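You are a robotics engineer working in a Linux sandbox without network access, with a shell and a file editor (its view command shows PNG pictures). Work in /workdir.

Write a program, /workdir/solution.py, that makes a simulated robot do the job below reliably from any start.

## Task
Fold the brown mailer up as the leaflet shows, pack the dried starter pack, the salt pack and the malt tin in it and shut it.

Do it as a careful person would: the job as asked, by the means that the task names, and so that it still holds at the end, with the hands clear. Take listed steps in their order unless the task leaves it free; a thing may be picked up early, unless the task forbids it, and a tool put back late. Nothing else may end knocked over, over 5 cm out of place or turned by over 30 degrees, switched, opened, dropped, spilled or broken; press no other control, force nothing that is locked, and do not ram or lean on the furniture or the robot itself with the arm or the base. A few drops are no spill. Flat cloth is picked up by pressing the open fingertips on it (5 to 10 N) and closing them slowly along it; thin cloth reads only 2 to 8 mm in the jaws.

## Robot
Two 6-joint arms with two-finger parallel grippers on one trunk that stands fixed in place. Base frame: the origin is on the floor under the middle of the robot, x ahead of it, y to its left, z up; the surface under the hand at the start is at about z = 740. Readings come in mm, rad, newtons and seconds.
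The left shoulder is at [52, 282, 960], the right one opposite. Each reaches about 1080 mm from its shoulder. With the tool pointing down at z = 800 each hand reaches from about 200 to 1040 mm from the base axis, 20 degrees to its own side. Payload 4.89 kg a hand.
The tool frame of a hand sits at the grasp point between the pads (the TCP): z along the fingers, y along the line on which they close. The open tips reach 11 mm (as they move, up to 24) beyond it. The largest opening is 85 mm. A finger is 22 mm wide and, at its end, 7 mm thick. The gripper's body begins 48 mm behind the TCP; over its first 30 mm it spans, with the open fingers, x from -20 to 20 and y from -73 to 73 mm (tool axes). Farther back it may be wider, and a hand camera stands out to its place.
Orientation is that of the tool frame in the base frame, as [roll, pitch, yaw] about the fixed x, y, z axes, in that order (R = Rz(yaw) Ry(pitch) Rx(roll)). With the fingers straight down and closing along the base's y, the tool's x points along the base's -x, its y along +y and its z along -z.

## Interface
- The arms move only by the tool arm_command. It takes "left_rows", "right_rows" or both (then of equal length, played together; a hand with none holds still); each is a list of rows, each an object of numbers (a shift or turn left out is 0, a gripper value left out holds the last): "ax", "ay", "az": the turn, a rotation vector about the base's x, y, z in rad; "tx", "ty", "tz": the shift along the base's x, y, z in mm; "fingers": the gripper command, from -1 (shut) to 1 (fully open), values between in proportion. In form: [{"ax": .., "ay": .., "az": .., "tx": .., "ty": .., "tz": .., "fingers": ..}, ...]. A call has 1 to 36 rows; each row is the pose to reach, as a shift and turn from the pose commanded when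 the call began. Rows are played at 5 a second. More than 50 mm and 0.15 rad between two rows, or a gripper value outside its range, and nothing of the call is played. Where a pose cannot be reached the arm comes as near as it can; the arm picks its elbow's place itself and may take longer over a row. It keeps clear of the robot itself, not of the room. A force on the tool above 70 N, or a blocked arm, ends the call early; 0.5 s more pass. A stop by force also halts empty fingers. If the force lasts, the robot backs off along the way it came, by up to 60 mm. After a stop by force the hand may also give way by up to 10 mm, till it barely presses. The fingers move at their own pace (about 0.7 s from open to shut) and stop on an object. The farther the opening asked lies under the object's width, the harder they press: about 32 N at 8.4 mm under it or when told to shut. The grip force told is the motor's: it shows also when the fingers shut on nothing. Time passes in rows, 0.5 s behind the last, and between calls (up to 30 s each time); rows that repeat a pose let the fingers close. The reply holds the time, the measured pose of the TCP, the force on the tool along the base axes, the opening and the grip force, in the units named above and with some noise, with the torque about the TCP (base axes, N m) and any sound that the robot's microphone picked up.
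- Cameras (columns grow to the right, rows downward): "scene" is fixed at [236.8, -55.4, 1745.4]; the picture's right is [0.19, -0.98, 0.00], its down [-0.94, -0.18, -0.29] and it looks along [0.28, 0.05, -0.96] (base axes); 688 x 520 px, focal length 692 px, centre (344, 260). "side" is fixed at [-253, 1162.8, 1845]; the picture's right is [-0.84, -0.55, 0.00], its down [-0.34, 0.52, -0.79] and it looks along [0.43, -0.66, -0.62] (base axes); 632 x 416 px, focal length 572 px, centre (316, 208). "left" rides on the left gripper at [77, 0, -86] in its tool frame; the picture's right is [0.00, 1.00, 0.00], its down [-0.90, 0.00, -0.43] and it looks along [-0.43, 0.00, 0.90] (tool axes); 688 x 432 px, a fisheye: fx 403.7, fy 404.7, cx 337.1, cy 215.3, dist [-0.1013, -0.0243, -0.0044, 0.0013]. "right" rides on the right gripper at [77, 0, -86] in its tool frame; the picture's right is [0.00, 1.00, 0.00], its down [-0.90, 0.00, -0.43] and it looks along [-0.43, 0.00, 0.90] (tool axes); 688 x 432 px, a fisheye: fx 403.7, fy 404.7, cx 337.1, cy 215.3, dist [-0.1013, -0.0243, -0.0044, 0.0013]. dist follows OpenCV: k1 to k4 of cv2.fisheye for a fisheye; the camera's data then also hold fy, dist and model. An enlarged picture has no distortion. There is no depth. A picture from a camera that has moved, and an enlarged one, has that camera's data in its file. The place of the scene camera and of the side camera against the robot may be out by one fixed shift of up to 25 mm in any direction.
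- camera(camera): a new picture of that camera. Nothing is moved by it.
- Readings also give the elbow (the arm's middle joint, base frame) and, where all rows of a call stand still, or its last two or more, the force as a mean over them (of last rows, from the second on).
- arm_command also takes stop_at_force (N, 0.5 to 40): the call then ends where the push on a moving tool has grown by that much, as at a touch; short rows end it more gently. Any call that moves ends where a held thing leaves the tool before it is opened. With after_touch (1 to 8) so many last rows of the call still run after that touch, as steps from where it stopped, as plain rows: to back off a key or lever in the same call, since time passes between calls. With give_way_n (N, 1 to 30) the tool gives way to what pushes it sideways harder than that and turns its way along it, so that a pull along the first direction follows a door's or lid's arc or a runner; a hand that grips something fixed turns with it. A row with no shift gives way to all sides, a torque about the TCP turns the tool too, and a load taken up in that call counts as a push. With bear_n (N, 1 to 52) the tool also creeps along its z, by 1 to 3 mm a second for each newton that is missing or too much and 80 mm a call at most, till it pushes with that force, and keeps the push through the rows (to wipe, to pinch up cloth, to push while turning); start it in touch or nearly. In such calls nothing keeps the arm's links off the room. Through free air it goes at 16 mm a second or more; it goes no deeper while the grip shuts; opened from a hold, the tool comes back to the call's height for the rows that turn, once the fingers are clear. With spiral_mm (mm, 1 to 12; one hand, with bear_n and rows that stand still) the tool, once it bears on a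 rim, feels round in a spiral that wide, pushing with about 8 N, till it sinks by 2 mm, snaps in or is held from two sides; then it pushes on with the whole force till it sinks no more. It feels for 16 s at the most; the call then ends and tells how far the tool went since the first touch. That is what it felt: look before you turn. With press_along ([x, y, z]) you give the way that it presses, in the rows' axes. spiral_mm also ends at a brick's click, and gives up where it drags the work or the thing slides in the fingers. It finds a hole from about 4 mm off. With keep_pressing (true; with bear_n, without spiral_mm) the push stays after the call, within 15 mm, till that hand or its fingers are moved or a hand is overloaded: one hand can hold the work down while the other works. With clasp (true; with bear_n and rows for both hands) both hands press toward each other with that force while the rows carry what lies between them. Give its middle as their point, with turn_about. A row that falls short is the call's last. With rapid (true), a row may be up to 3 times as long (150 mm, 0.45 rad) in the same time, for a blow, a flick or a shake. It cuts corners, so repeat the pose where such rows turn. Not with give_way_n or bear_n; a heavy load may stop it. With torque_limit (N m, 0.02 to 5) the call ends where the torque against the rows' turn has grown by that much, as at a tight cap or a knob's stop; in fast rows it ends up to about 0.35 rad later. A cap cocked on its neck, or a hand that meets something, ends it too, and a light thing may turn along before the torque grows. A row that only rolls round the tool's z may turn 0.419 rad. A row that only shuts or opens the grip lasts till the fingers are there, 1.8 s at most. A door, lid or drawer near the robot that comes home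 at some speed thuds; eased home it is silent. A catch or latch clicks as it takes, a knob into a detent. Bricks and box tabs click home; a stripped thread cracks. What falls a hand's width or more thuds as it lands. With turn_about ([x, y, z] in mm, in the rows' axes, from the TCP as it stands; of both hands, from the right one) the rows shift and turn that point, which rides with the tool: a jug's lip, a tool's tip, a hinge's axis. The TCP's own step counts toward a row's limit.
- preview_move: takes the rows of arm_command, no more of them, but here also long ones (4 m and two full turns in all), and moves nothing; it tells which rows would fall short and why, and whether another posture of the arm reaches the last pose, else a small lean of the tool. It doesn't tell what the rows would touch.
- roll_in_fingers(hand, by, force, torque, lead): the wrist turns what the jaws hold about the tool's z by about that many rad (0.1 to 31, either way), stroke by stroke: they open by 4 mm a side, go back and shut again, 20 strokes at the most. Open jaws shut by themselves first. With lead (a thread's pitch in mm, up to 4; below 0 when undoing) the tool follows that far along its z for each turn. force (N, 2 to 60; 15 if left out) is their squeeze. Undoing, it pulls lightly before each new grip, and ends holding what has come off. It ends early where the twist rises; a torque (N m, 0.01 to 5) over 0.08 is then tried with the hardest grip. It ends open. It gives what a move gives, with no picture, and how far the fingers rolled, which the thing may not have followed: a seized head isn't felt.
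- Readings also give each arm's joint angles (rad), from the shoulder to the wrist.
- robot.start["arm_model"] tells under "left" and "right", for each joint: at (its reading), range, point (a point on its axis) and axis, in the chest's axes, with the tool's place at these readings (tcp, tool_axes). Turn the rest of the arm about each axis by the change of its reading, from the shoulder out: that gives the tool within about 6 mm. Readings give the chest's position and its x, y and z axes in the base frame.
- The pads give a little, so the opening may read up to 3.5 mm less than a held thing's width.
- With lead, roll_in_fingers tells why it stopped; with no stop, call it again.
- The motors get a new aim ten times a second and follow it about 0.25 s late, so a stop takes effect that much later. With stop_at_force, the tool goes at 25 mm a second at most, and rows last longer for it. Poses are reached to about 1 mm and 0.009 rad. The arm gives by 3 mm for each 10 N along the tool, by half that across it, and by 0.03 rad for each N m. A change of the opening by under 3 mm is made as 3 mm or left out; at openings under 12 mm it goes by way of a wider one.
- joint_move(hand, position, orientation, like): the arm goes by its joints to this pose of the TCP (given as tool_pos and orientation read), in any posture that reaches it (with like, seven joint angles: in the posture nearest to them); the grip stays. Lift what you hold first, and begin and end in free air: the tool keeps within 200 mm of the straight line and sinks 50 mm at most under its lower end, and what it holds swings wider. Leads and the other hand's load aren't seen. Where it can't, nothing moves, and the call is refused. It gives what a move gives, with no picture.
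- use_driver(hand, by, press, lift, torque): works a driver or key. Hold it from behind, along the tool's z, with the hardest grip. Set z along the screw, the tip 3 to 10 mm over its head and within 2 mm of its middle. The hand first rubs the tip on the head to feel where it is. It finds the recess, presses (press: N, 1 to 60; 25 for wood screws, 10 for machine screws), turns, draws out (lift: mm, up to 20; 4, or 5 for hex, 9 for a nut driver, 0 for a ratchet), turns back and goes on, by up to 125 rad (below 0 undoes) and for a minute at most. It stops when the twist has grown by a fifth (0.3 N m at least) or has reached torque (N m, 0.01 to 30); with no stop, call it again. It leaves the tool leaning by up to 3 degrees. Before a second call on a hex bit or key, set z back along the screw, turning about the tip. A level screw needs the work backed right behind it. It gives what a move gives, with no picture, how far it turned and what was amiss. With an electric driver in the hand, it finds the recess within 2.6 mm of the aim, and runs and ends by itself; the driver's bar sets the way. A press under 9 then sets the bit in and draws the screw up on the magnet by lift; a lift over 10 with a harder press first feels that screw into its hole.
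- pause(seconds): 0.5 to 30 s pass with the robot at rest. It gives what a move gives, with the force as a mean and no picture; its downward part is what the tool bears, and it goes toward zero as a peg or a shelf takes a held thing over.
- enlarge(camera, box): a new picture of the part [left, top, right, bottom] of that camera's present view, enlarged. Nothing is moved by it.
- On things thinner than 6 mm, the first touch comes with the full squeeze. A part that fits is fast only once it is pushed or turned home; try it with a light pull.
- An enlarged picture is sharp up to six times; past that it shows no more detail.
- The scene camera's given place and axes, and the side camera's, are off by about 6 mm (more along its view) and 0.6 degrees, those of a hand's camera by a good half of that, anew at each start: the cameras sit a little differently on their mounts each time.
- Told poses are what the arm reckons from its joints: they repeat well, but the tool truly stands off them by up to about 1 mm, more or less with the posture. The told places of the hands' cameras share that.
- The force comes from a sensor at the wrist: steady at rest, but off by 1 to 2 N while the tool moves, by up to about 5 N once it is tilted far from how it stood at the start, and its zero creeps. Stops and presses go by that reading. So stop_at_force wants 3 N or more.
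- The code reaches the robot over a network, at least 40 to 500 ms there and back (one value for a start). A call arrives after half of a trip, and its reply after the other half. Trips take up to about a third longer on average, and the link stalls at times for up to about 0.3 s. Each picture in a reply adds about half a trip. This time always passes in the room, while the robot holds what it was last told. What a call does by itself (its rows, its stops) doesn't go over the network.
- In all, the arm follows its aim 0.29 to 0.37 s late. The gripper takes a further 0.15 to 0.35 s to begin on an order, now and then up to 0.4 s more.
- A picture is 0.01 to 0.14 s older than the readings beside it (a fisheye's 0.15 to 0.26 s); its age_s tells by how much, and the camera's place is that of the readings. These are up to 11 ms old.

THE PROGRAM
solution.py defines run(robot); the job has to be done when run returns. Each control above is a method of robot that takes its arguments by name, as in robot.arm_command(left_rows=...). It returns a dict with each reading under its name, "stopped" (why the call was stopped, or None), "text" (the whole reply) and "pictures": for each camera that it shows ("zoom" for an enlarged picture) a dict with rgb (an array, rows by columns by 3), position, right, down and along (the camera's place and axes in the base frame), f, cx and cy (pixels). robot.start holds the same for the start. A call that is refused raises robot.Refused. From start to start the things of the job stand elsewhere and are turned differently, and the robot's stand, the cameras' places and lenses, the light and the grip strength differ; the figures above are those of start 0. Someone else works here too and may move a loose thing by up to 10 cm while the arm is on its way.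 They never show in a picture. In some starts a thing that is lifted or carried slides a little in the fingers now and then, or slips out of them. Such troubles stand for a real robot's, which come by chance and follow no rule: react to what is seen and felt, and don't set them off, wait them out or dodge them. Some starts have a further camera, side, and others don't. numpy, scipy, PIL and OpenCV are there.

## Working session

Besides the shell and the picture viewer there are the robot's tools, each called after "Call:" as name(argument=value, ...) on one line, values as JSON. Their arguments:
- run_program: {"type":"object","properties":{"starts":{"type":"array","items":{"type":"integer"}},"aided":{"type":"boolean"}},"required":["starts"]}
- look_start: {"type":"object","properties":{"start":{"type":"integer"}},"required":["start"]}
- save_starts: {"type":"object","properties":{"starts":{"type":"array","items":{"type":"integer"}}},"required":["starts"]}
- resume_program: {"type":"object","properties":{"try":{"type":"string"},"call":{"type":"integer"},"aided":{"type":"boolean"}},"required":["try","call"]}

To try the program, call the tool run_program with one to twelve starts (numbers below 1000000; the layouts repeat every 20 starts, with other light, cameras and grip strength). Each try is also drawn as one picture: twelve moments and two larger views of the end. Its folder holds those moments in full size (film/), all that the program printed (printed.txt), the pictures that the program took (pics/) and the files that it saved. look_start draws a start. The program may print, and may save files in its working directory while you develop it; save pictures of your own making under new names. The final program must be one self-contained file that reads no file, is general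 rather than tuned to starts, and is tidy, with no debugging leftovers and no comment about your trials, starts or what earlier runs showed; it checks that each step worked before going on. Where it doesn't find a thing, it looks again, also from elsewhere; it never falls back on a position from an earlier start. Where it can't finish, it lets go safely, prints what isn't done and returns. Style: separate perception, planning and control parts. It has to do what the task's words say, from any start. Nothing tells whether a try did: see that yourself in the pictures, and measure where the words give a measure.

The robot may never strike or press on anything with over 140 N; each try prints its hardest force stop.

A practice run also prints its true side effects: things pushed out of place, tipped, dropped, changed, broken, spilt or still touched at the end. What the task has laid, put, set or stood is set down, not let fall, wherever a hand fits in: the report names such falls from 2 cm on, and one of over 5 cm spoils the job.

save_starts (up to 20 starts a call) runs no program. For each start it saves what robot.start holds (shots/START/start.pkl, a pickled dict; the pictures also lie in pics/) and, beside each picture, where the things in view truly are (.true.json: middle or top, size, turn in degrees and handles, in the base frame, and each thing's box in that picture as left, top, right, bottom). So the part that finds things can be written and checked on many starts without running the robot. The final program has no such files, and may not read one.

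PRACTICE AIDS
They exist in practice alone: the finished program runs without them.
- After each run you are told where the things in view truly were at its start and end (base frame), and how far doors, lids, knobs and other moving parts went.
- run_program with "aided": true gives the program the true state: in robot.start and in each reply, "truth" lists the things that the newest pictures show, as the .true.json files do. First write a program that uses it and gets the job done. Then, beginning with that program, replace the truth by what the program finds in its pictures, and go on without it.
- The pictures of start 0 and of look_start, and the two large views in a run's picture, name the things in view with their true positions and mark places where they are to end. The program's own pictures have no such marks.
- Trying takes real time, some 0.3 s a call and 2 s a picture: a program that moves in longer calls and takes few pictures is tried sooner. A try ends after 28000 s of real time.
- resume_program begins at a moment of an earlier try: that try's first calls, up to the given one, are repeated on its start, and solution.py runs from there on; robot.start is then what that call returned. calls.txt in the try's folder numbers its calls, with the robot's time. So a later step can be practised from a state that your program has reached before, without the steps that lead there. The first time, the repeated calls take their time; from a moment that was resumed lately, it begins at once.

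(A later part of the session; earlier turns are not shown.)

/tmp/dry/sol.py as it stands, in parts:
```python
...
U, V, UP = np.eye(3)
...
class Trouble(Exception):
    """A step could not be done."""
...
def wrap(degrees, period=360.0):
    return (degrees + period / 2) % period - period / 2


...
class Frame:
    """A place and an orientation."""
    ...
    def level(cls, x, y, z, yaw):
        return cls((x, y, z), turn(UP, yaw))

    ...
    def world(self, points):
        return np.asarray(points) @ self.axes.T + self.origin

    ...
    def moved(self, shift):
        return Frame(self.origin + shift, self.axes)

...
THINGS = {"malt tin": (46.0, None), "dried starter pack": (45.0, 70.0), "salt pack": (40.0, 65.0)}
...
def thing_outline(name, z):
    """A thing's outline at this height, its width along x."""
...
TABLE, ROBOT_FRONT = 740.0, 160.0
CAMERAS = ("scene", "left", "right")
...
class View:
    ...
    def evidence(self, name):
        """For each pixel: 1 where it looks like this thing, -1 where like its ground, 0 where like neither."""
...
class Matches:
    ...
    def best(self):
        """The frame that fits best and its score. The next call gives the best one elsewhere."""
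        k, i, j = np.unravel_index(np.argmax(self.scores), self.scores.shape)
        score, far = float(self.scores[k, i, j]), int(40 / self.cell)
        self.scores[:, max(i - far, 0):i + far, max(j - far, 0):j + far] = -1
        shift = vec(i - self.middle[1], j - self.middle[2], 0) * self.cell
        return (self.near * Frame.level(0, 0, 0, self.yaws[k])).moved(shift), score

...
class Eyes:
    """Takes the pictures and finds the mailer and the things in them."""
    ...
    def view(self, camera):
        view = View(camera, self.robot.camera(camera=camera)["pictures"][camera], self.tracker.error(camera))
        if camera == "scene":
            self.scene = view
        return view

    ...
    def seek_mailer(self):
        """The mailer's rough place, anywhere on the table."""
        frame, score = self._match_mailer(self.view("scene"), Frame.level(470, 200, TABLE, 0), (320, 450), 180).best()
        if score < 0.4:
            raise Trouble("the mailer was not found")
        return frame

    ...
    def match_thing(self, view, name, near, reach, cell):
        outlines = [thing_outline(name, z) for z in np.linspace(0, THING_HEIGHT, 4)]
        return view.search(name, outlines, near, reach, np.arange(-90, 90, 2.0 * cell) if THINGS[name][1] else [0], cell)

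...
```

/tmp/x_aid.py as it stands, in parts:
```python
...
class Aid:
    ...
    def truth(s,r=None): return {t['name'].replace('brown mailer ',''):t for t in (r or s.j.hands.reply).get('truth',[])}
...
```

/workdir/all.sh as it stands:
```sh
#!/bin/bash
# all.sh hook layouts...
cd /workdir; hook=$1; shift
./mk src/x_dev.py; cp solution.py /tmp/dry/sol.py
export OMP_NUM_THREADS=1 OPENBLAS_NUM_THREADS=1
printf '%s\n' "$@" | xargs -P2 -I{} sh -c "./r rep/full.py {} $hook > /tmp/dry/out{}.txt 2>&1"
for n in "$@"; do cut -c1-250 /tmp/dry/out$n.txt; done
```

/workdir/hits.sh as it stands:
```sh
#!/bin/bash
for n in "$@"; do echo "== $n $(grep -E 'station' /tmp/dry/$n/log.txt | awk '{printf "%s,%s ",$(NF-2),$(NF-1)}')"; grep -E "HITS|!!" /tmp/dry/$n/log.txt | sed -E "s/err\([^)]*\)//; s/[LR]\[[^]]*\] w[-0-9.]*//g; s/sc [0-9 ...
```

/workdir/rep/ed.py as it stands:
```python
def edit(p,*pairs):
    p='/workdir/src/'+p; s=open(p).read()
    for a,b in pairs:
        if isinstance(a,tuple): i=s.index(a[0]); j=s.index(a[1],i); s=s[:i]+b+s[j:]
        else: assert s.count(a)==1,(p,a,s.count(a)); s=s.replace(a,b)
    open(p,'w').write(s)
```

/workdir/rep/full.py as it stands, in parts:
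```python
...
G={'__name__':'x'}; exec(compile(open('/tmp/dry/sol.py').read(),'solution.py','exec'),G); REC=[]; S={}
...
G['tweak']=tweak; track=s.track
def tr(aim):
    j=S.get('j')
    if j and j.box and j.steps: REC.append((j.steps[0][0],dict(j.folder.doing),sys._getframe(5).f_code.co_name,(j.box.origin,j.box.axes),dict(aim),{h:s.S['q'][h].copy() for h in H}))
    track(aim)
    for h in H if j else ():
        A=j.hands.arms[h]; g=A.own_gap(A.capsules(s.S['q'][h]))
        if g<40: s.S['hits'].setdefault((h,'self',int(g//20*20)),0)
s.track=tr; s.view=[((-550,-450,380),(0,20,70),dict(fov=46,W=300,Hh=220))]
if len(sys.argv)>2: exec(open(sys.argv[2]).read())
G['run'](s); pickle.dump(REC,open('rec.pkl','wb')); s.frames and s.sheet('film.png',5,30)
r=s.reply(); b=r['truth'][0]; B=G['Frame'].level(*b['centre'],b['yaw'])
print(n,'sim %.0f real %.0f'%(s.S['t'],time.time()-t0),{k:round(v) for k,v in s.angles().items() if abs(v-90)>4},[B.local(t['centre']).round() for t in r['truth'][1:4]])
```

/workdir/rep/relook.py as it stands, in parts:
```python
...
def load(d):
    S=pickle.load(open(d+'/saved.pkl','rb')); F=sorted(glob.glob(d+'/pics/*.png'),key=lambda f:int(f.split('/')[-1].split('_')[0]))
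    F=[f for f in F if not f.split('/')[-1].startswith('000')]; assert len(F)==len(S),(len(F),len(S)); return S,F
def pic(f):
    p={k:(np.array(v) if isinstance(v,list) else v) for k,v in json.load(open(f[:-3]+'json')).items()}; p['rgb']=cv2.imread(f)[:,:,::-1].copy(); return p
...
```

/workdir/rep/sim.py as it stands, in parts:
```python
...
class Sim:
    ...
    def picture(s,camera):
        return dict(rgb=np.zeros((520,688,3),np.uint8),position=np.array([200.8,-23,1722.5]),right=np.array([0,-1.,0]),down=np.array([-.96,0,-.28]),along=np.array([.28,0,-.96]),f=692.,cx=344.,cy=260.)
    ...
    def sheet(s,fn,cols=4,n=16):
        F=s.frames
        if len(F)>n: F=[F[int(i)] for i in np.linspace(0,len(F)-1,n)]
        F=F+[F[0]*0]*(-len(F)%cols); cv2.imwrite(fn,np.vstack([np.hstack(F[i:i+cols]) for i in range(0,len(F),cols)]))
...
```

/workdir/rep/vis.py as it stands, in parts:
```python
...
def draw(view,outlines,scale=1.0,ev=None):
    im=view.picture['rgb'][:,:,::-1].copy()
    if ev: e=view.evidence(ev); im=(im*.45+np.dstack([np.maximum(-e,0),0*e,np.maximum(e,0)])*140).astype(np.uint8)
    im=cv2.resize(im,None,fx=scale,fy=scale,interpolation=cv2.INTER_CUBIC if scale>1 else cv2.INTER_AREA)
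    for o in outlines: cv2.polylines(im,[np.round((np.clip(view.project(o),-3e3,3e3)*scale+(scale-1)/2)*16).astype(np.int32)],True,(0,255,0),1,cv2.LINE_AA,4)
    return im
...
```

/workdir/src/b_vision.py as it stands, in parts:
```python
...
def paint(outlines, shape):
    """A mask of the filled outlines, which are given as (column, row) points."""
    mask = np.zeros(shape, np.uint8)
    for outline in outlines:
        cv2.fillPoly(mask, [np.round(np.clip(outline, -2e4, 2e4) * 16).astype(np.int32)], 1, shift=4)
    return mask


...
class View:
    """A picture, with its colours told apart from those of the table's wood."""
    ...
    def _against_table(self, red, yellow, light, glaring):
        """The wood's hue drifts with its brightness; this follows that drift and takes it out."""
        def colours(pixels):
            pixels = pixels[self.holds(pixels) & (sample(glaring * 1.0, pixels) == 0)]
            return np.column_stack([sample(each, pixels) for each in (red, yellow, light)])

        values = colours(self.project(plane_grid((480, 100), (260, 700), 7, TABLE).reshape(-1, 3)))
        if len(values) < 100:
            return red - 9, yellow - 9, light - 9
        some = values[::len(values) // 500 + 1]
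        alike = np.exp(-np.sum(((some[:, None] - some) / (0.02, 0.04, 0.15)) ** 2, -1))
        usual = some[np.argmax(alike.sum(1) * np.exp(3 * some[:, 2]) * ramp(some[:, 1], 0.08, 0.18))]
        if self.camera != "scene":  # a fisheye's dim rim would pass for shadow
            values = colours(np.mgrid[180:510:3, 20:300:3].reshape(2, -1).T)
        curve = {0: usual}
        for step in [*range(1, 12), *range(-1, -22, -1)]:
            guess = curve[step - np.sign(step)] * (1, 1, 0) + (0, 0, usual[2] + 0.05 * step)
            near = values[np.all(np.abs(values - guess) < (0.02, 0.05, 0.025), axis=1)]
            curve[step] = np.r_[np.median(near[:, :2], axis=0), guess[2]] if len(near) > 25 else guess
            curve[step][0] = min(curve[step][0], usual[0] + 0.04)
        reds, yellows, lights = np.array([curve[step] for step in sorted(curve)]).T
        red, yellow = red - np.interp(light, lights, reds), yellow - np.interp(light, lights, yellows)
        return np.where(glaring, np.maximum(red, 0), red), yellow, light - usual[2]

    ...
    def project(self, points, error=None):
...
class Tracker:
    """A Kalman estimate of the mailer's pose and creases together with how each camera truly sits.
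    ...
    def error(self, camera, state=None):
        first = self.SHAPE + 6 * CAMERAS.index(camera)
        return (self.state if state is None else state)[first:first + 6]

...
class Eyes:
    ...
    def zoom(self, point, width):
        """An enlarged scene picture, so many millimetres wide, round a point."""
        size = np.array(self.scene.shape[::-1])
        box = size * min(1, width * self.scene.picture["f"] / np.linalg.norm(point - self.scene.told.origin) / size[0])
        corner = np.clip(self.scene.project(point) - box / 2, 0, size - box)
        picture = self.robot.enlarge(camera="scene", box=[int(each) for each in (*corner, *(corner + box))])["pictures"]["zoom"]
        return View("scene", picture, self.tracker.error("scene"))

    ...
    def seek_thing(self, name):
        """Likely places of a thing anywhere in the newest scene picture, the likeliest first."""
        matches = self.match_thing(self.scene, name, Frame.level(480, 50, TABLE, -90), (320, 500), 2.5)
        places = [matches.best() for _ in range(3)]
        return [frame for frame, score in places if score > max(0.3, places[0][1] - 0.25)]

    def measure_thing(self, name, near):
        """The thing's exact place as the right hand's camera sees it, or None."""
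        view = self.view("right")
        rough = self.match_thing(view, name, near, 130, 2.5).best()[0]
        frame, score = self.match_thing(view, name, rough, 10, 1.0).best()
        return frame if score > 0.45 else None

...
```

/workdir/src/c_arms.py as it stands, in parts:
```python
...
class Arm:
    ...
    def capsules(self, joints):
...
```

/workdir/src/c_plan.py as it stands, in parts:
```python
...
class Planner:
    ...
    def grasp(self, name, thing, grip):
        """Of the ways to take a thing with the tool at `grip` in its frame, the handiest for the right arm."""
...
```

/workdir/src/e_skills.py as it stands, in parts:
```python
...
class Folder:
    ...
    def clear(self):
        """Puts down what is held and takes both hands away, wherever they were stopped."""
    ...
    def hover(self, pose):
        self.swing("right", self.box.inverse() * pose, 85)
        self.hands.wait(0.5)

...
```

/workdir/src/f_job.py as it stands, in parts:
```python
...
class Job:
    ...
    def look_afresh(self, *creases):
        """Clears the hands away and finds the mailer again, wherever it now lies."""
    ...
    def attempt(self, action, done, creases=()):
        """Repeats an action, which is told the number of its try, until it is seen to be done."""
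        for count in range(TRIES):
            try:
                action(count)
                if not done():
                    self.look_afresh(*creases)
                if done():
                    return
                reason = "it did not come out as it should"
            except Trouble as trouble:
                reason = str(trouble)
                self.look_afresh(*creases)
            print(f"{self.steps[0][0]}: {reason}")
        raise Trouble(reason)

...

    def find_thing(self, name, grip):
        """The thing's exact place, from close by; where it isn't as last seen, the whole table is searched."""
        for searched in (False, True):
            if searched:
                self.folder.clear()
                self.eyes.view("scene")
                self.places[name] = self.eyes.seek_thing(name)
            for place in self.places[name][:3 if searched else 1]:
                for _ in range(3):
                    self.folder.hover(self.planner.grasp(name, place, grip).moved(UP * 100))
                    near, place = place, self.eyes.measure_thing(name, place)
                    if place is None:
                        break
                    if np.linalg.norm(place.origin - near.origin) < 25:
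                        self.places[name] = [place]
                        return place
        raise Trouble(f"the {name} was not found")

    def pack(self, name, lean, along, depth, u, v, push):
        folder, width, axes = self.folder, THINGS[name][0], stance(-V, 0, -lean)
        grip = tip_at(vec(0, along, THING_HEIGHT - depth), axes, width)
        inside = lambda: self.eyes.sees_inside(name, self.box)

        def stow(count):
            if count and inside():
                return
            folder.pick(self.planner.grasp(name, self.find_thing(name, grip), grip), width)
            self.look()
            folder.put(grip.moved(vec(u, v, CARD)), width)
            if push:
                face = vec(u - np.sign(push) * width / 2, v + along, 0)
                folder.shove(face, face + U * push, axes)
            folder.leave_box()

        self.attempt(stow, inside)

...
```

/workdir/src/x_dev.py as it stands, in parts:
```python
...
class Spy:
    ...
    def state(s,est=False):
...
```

```bash
cd /workdir && grep -A14 "inside malt" /tmp/dry/19/log.txt | cut -c1-200 | head -20; cat rep/seen.py | sed -n 1,60p | cut -c1-220
```

```text
 242 t466 inside malt True [('malt', array([53.6, 23.7, 11.5]), 0), ('drie', array([ 449.2, -136.2,    8.5]), 0), ('salt', array([436.9,  27.9,   8.5]), 0)] sc 0.93
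 243 t466 inside malt True [('malt', array([53.6, 23.7, 11.5]), 0), ('drie', array([ 449.2, -136.2,    8.5]), 0), ('salt', array([436.9,  27.9,   8.5]), 0)] sc 0.93
 246 t469 thing drie None None sc 0.20,0.18
 254 t484 thing drie None None sc 0.89,0.39,0.19,0.20,0.18
 258 t490 look 457 285 -90 L975 err(0.4 -0.8 0.1) sc 0.91
 259 t490 inside drie False [('malt', array([53.6, 23.7, 11.5]), 0), ('drie', array([ 449.2, -136.2,    8.5]), 0), ('salt', array([436.9,  27.9,   8.5]), 0)] sc 0.12
 262 t495 thing drie None None sc 0.20,0.18
 269 t506 thing drie None None sc 0.89,0.39,0.19,0.20,0.18
 273 t513 look 457 285 -90 L975 err(0.4 -0.8 0.1) sc 0.92
 274 t513 inside drie False [('malt', array([53.6, 23.7, 11.5]), 0), ('drie', array([ 449.2, -136.2,    8.5]), 0), ('salt', array([436.9,  27.9,   8.5]), 0)] sc 0.12
 277 t518 thing drie None None sc 0.20,0.18
 284 t529 thing drie None None sc 0.89,0.39,0.19,0.20,0.18
 288 t535 look 457 285 -90 L975 err(0.4 -0.8 0.1) sc 0.92
 288 t535 end err(0.4 -0.8 0.1) 
"""The stand-in with rendered pictures, camera errors and the real layouts."""
from sim import *
import json,glob
def layout(n):
    T={}
    for f in glob.glob(f'/workdir/shots/{n}/pics/*.true.json'):
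        for t in json.load(open(f))['things']:
            if t['name']!='leaflet' or t['centre'][1]>-250: T[t['name']]=t
    g=lambda k:(*T[k]['centre'][:2],T[k]['yaw'])
    edge=[180,284,180,284,236,228,284,180,332,233,180,276,231,188,284,284,235,185,188,180][n]
    L={1:(870,-40,-90),5:(815,130,-90),6:(830,160,-90),11:(835,90,-90),13:(755,180,-90),15:(849,69,-87)}.get(n) or g('leaflet')
    return dict(mailer=g('brown mailer'),items=[g(k) for k in ITEMS],leaflet=(L[0],L[1],L[2]+90)),edge
class Seen(Sim):
    def __init__(s,n,seed=0):
        kw,s.edge=layout(n); s.real=pickle.load(open(f'/workdir/shots/{n}/start.pkl','rb')); s.wall=kw['leaflet'][0]+105; r=np.random.default_rng(seed+n); s.ready=False
        s.err={'scene':np.r_[r.normal(0,11,3),r.normal(0,.4,3)],**{h:np.r_[r.normal(0,2,3),r.normal(0,.25,3)] for h in H}}; s.rng=r; s.rays={}
        super().__init__(**kw); s.ready=True; s.extra()
        c=s.col=np.zeros((s.m.ngeom+1,3))+(.15,.15,.17)
        for i,g in enumerate(s.gname):
            c[i]={'table':(.80,.70,.52),'leaflet':(.85,.85,.85),'malt tin':(.5,.12,.12),'salt pack':(.15,.3,.5),'dried starter pack':(.86,.78,.58)}.get(g,(.56,.43,.28) if g in [p[0] for p in PAN] else c[i])
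    def extra(s): s.start.update({k:s.real[k] for k in('arm_model','chest position','chest axes')})
    def load(s,x): super().load(x); s.extra()
    def picture(s,camera,box=None):
        if not s.ready: return {}
        p={k:v for k,v in s.real['pictures'][camera].items() if k!='rgb'}; Hh,W=s.real['pictures'][camera]['rgb'].shape[:2]; e=s.err[camera]
        if camera=='scene': R=np.column_stack([p[k] for k in('right','down','along')]); M=np.eye(3); pos=np.array(p['position'])
        else:
            b=s.d.body(camera); T=b.xmat.reshape(3,3); a=np.radians(25.5); R=M=T@np.array([[0,1,0],[-np.cos(a),0,-np.sin(a)],[-np.sin(a),0,np.cos(a)]]).T; pos=b.xpos/K+T@[77,0,-86]
            p.update(position=pos,right=R[:,0],down=R[:,1],along=R[:,2])
        if box: k=W/(box[2]-box[0]); p.update(f=p['f']*k,cx=(p['cx']-box[0])*k,cy=(p['cy']-box[1])*k)
        x,y=np.meshgrid((np.arange(W//2)*2+1-p['cx'])/p['f'],(np.arange(Hh//2)*2+1-p['cy'])/p.get('fy',p['f']))
        if camera=='scene': D=np.dstack([x,y,1+0*x])
        else:
            rr=np.hypot(x,y)+1e-9; th=np.linspace(0,1.3,200); th=np.interp(rr,th*np.polyval([*p['dist'][::-1],1],th**2),th); D=np.dstack([x/rr*np.sin(th),y/rr*np.sin(th),np.cos(th)])
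        D=D@(Rot.from_rotvec(M@np.radians(e[3:])).as_matrix()@R).T; D/=np.linalg.norm(D,axis=2,keepdims=True); eye=(pos+M@e[:3])*K
        n=x.size; gid=np.zeros(n,np.int32); dist=np.zeros(n); nr=np.zeros(3*n); hide=[s.m.geom(f'{camera} {g}').id for g in('cam','stalk')] if camera!='scene' else []
        s.m.geom_group[hide]=2; mujoco.mj_kinematics(s.m,s.d); mujoco.mj_multiRay(s.m,s.d,eye,D.ravel(),np.array([1,1,0,0,0,0],np.uint8),True,-1,gid,dist,nr,n,5.); s.m.geom_group[hide]=0
        col=s.col[gid].copy(); hit=(eye+D.reshape(-1,3)*dist[:,None])/K; tb=gid==s.m.geom('table').id
        col[tb&(hit[:,0]<s.edge)]=(.36,.33,.30); col[tb&(hit[:,0]>s.wall)]=(.6,.6,.6); col*=(.62+.38*np.abs(nr.reshape(-1,3)@[-.35,.3,.89]))[:,None]
        im=cv2.resize(col.reshape(*x.shape,3),(W,Hh))*255+s.rng.normal(0,1.2,(Hh,W,3)); p['rgb']=np.clip(im,0,255).astype(np.uint8); s.last=p['rgb']; return p
    def enlarge(s,camera,box): return dict(stopped=None,text='',pictures={'zoom':s.picture(camera,box)},truth=s.reply()['truth'])
    def reply(s,stopped=None):
        r=super().reply(stopped); r['text']=r['text'].replace('sound: a click','heard: click'); return r
    def place(s,name,dx,dy,dyaw=0):
        q=s.d.joint(name).qpos; q[:2]+=np.array([dx,dy])*K; r=Rot.from_euler('z',dyaw,degrees=True)*Rot.from_quat(np.roll(q[3:],-1)); q[3:]=np.roll(r.as_quat(),1); mujoco.mj_forward(s.m,s.d)
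```

```bash
cd /workdir && python3 - <<'E'
p='rep/full.py'; s=open(p).read()
s=s.replace("        if g<40: s.S['hits'].setdefault((h,'self',int(g//20*20)),0)\n","""        if g<40: s.S['hits'].setdefault((h,'self',int(g//20*20)),0)
        a,b,r=A.capsules(s.S['q'][h]); P=a[:,None]+(b-a)[:,None]*np.linspace(0,1,12)[:,None]
        g=(np.hypot(np.maximum(0,np.linalg.norm(P[...,:2]-JAR,axis=-1)-42),np.maximum(0,P[...,2]-860))-r[:,None]).min()
        if g<35: s.S['hits'].setdefault((h,'JAR',int(g//10*10)),0)
        if G['meets_deck'](G['Frame'](*aim[h])): s.S['hits'].setdefault((h,'DECK'),0)
""").replace("def tr(aim):","""JAR=np.array([t['centre'][:2] for f in glob.glob(f'/workdir/shots/{n}/pics/*.true.json') for t in json.load(open(f))['things'] if t['name']=='lid disc'][0])+(-65,-130)
def tr(aim):""")
open(p,'w').write(s)
E
cat > /tmp/h4.py <<'E'
_t=G['tweak']
def tw(j,spy):
    _t(j,spy); j.steps=[j.steps[0],('x',lambda:probe(j))]
def probe(j):
    name='dried starter pack'; grip=G['tip_at'](np.array([0,0,6.]),G['stance'](-G['V'],0,-7),45)
    j.folder.hover(j.planner.grasp(name,j.places[name][0],grip).moved(G['UP']*100)); v=j.eyes.view('right'); e=v.evidence(name)
    cv2.imwrite('/workdir/view/a.png',cv2.resize(np.hstack([v.picture['rgb'][:,:,::-1],np.dstack([np.maximum(-e,0),0*e,np.maximum(e,0)])*255]).astype(np.uint8),None,fx=.6,fy=.6)); pickle.dump(v.picture,open('/tmp/pic.pkl','wb'))
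G['tweak']=tw
E
./all.sh /tmp/h4.py 19
```

```text
The mailer is folded, packed and shut.
19 sim 52 real 12 {'front wall': 0, 'back wall': 0, 'lid': 0, 'tuck flap': 0, 'left back ear': 0, 'left front ear': 0, 'left lid wing': 0, 'left outer wall': 0, 'left wall top': 0, 'left inner wall': 0, 'right back ear': 0, 'right front ear': 0, 'rig
```

View /workdir/view/a.png

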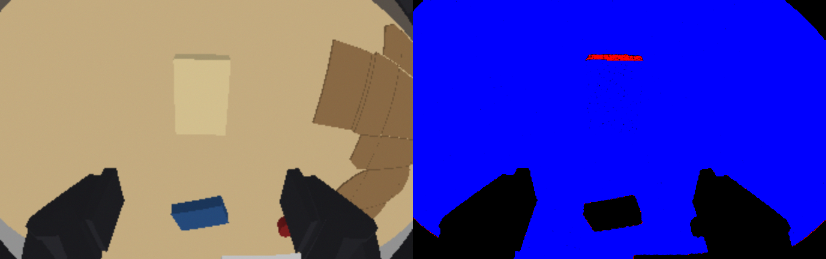

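```bash
cd /workdir && PYTHONPATH=rep python3 - <<'E'
from ed import edit
edit('b_vision.py',
(('        if self.camera != "scene":  # a fisheye',"        reds, yellows, lights"),'''        # A fisheye's dim rim would pass for shadow, so shadows are judged from the middle of its picture.
        shaded = values if self.camera == "scene" else colours(np.mgrid[180:510:3, 20:300:3].reshape(2, -1).T)
        curve = {0: usual}
        for step in [*range(1, 12), *range(-1, -22, -1)]:
            guess = curve[step - np.sign(step)] * (1, 1, 0) + (0, 0, usual[2] + 0.05 * step)
            some = values if step > -4 else shaded
            near = some[np.all(np.abs(some - guess) < (0.02, 0.05, 0.025), axis=1)]
            curve[step] = np.r_[np.median(near[:, :2], axis=0), guess[2]] if len(near) > 25 else guess
            curve[step][0] = np.clip(curve[step][0], usual[0] - 0.012, usual[0] + 0.04)
'''))
E
grep -h "thing drie\|inside drie" runs/026_start21/log.txt runs/027_start{36,23}/log.txt | sed -E 's/\[\(.*\)\]//' ; grep -h " map " runs/02[67]_*/log.txt | sed -E 's/.*sc //' | cut -c1-45 | sort -u | awk -F, '{printf "%s,%s,%s  ",$4,$5,$6}'; echo; ./r rep/evalcol.py runs/026_start{21,26,34} runs/027_start{36,23,58}; cat > /tmp/v3.py <<'E'
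from relook import *
ims=[]
for d in ('runs/026_start21','runs/027_start36','runs/027_start23'):
    S,F=load(d); n=int([l for l in open(d+'/log.txt') if 'thing drie' in l][0].split()[0]); i=[k for k,s in enumerate(S) if s['n']==n][0]
    T=Tracker(); T.state[:]=S[i]['state']; v=View('right',pic(F[i]),T.error('right')); ims+=[v.picture['rgb'][30:280,220:470,::-1],draw(v,[],1,'dried starter pack')[30:280,220:470]]
    t=S[i]['truth']['dried starter pack']; m=paint([v.project(Frame.level(*t['centre'][:2],740,t['yaw']-90).world(thing_outline('dried starter pack',17)))],v.shape)>0
    print([np.percentile(x[m],(10,50,90)).round(3).tolist() for x in (v.red.astype(float),v.yellow.astype(float),v.light.astype(float))])
sheet(ims,6)
E
./r /tmp/v3.py
```

```text
 241 t499 thing drie 602 -110 -102 err [-1.5  0. ] -1 sc 0.65,0.62
 259 t530 inside drie True  sc 0.64
 272 t560 thing drie 514 -215 -157 err [-2.5 -2. ] -1 sc 0.66,0.65
 289 t590 inside drie True  sc 0.74
 251 t526 thing drie 477 -79 -52 err [1. 0.] 1 sc 0.67,0.69
 269 t554 inside drie True  sc 0.64
0.80,0.37,0.32  0.81,0.36,0.33  0.78,0.34,0.30  0.78,0.34,0.33  0.61,0.36,0.27  0.70,0.37,0.31  0.63,0.32,0.29  0.68,0.32,0.29  0.79,0.35,0.28  0.63,0.36,0.27  0.73,0.43,0.40  0.77,0.34,0.29  0.61,0.36,0.29  0.72,0.34,0.33  0.72,0.34,0.30  0.69,0.34,0.30  
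026_start21 l 1/10 max 2/20@175,175 | r 1/15 max 1/25@337,337 | s 0/8 max 0/25@315,295
026_start26 l 1/8 max 2/11@167,37 | r 0/6 max 1/9@89,150 | s 0/1 max 1/2@242,143
026_start34 l 2/10 max 5/15@175,175 | r 0/12 max 1/15@97,160 | s 1/2 max 2/5@276,187
027_start36 l 3/6 max 8/11@179,179 | r 1/15 max 1/39@99,360 | s 0/8 max 0/24@242,320
027_start23 l 1/11 max 3/21@291,324 | r 1/16 max 1/24@224,103 | s 0/7 max 1/17@42,354
027_start58 l 2/7 max 4/12@66,239 | r 3/5 max 9/10@203,203 | s 2/0 max 4/1@196,196
[[-0.034, -0.028, -0.0], [-0.002, 0.01, 0.018], [-0.337, -0.046, 0.12]]
[[-0.037, -0.029, -0.0], [-0.005, 0.008, 0.022], [-0.453, -0.011, 0.108]]
[[-0.032, -0.026, -0.0], [0.003, 0.016, 0.023], [-0.124, 0.112, 0.201]]
```

View /workdir/view/a.png

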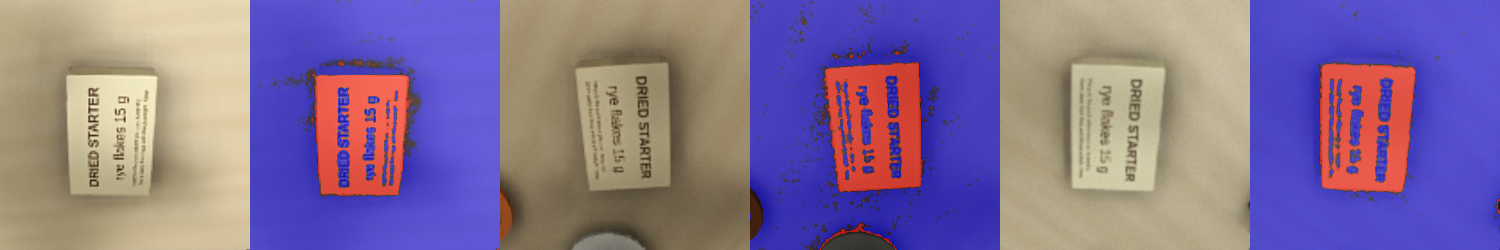

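```bash
cd /workdir && cat > /tmp/v4.py <<'E'
from relook import *
def lev(f,cam):
    p=pic(f); v=View(cam,p,np.zeros(6)); R=p['rgb'][...,0][v.table>.9]; return '%d'%np.percentile(R,85) if len(R) else '-'
for cam in CAMERAS: print(cam,*[lev(f,cam) for f in sorted(glob.glob(f'shots/*/pics/*_{cam}.png'))])
S,F=load('runs/027_start58')
for cam in ('left','right'): print(cam,*[lev(f,cam) for s,f in zip(S,F) if s['cam']==cam][:14])
E
./r /tmp/v4.py
```

```text
scene 196 172 182 180 168 174 180 245 177 139 175 209 169 168 205 174 178 220 193 197 230 186 175 225 210 205 178 172 181 167 163
left 206 160 174 170 189 164 206 211 207 165 160 243 188 151 217 174 179 224 230 212 229 184 187 191 191 183 198 164 138 168 166
right 195 173 182 214 183 186 187 219 184 175 146 255 185 164 218 180 170 207 203 186 218 166 183 179 190 192 215 169 184 183 160
left 245 255 255 255 255 255 255 255 255 255 255 255 255 255
right 209 241 207 228 208 197 227 226 220 224 211 218 215 221
```

```bash
cd /workdir && cat > rep/evalseek.py <<'E'
from relook import *
from multiprocessing import Pool
def one(d):
    n=d.split('/')[-1]; T=truth(n); st=pickle.load(open(d+'/start.pkl','rb'))
    class R:
        def camera(s,camera): return st
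    E=Eyes(R()); f=E.seek_mailer(); m=T['brown mailer']; off=(f.origin-m['centre'])[:2]; o=[n,'%.0f'%wrap(f.yaw-m['yaw'])]
    for k in THINGS:
        M=E.match_thing(E.scene,k,Frame.level(480,50,TABLE,-90),(320,500),2.5); (a,s1),(b,s2)=M.best(),M.best()
        o.append('%.2f/%.2f e%.0f'%(s1,s2,np.linalg.norm((a.origin-T[k]['centre'])[:2]-off)))
    return o
if __name__=='__main__':
    R=Pool(2).map(one,sorted(glob.glob('shots/[0-9]*')))
    for o in R:
        if any(float(x[:4])<.6 or int(x.split('e')[1])>9 for x in o[2:]) or abs(int(o[1]))>3: print(*o)
    print(len(R),'min',[min(o[k][:4] for o in R) for k in (2,3,4)])
E
./r rep/evalseek.py; ls shots | tr '\n' ' '; cat > /tmp/v5.py <<'E'
from relook import *
ims=[]
for cam,k in (('scene',7),('right',11)):
    f=sorted(glob.glob(f'shots/*/pics/*_{cam}.png'))[k]; print(f); p=pickle.load(open(f.split('/pics')[0]+'/start.pkl','rb'))['pictures'][cam]; v=View(cam,p,np.zeros(6)); ims+=[cv2.resize(p['rgb'][:,:,::-1],None,fx=.55,fy=.55,interpolation=3),draw(v,[],.55,'dried starter pack')]
sheet(ims,4)
E
./r /tmp/v5.py
```

```text
1 -1 0.79/0.35 e4 0.59/0.38 e4 0.87/0.64 e3
10 1 0.73/0.34 e3 0.52/0.32 e4 0.84/0.45 e5
11 0 0.79/0.35 e9 0.66/0.36 e13 0.89/0.52 e9
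12 0 0.81/0.36 e10 0.57/0.35 e10 0.88/0.50 e10
135 0 0.74/0.34 e5 0.47/0.37 e5 0.88/0.56 e4
3 -1 0.77/0.35 e12 0.54/0.38 e9 0.85/0.56 e7
7 -1 0.69/0.34 e9 0.72/0.30 e10 0.85/0.25 e10
9 -1 0.76/0.35 e3 0.59/0.34 e3 0.88/0.50 e3
31 min ['0.67', '0.47', '0.84']
0 1 10 11 115 12 13 135 14 15 155 16 17 175 18 19 195 2 215 235 3 35 4 5 55 6 7 75 8 9 95 shots/135/pics/000_scene.png
shots/16/pics/000_right.png
```

View /workdir/view/a.png

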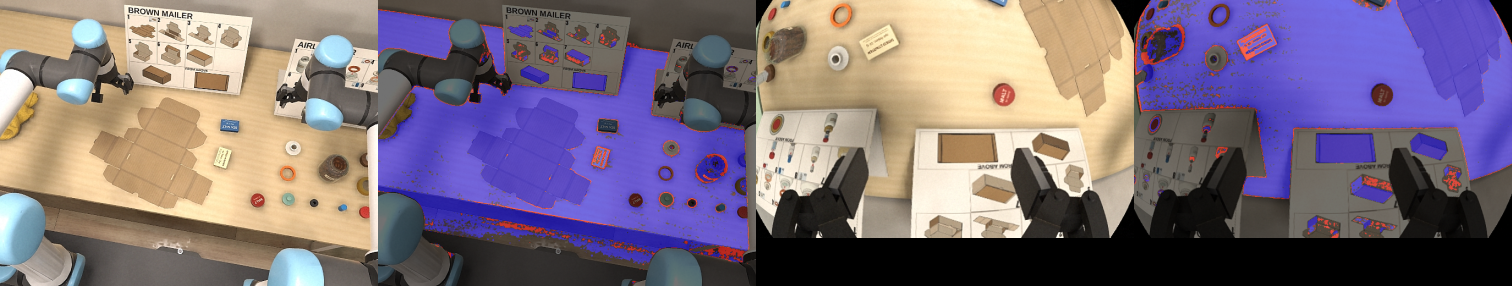

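```bash
cd /workdir && PYTHONPATH=rep python3 - <<'E'
from ed import edit
edit('b_vision.py',
(('    def measure_thing(self, name, near):',"        rough = self.match_thing"),'''    def measure_thing(self, name, near, camera):
        """The thing's exact place as this camera sees it, or None."""
        view = self.zoom(near.origin, 420) if camera == "scene" else self.view(camera)
'''))
edit('f_job.py',
(('    def find_thing(self, name, grip):',"    def pack(self, name"),'''    def find_thing(self, name, grip):
        """The thing's exact place, from close by; where it isn't as last seen, the whole table is searched."""
        def from_above(places):
            for place in places:
                for _ in range(3):
                    self.folder.hover(self.planner.grasp(name, place, grip).moved(UP * 100))
                    near, place = place, self.eyes.measure_thing(name, place, "right")
                    if place is None:
                        break
                    if np.linalg.norm(place.origin - near.origin) < 25:
                        return place
            return None

        place = from_above(self.places[name][:1])
        if place is None:
            self.folder.clear()
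            self.eyes.view("scene")
            seen = [self.eyes.measure_thing(name, each, "scene") for each in self.eyes.seek_thing(name)]
            seen = [each for each in seen if each]
            if not seen:
                raise Trouble(f"the {name} was not found")
            place = from_above(seen) or seen[0]
        self.places[name] = [place]
        return place

'''),
("""                if not done():
                    self.look_afresh(*creases)
                if done():
                    return
""","""                if done():
                    return
                self.look_afresh(*creases)
                if done():
                    return
"""))
E
(./all.sh "" $(seq 0 19) > /tmp/all.txt 2>&1; ./hits.sh $(seq 0 19) >> /tmp/all.txt) ; grep -v "^The mailer is" /tmp/all.txt | sed -E 's/array//g; s/ +/ /g; s/, 10\.//g; s/[][.]//g'
```

```text
Still running in the background as job /tmp/bash_jobs.1000/fec46df4df69 (pid 8974).
```

```bash
cat /tmp/all.txt | cut -c1-120; ps aux | grep full.py | head -5 | cut -c1-150
```

```text
agent     8984  0.0  0.0   3660  2400 ?        S    15:56   0:00 xargs -P2 -I{} sh -c ./r rep/full.py {}  > /tmp/dry/out{}.txt 2>&1
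agent     9262  0.0  0.1   5260  4180 ?        S    16:15   0:00 sh -c ./r rep/full.py 12  > /tmp/dry/out12.txt 2>&1
agent     9263  0.0  0.1   5260  4104 ?        S    16:15   0:00 /bin/bash ./r rep/full.py 12
agent     9269  0.0  0.0   5260  4072 ?        S    16:15   0:00 sh -c ./r rep/full.py 13  > /tmp/dry/out13.txt 2>&1
```

```bash
cat /tmp/bash_jobs.1000/fec46df4df69/stdout | cut -c1-220; ls /tmp/bash_jobs.1000/fec46df4df69/; cat /tmp/bash_jobs.1000/fec46df4df69/rc; ps aux | grep python | head
```

```text
pid
stderr
stdout
waiter
agent     9668  0.0  0.0   4320  2676 ?        S    16:27   0:00 grep pythoncat: /tmp/bash_jobs.1000/fec46df4df69/rc: No such file or directory
```

```bash
cd /workdir; wc -l src/*.py; cat all.sh; cat mk
```

```text
  182 src/a_geometry.py
  369 src/b_vision.py
  117 src/c_arms.py
  167 src/c_plan.py
  108 src/d_control.py
  431 src/e_skills.py
  344 src/f_job.py
   83 src/x_dev.py
 1801 total
#!/bin/bash
# all.sh hook layouts...
cd /workdir; hook=$1; shift
./mk src/x_dev.py; cp solution.py /tmp/dry/sol.py
export OMP_NUM_THREADS=1 OPENBLAS_NUM_THREADS=1
printf '%s\n' "$@" | xargs -P2 -I{} sh -c "./r rep/full.py {} $hook > /tmp/dry/out{}.txt 2>&1"
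for n in "$@"; do cut -c1-250 /tmp/dry/out$n.txt; done
#!/bin/bash
cd /workdir; python3 build.py src/a_geometry.py src/b_vision.py src/c_arms.py src/c_plan.py src/d_control.py src/e_skills.py src/f_job.py "$@"
```

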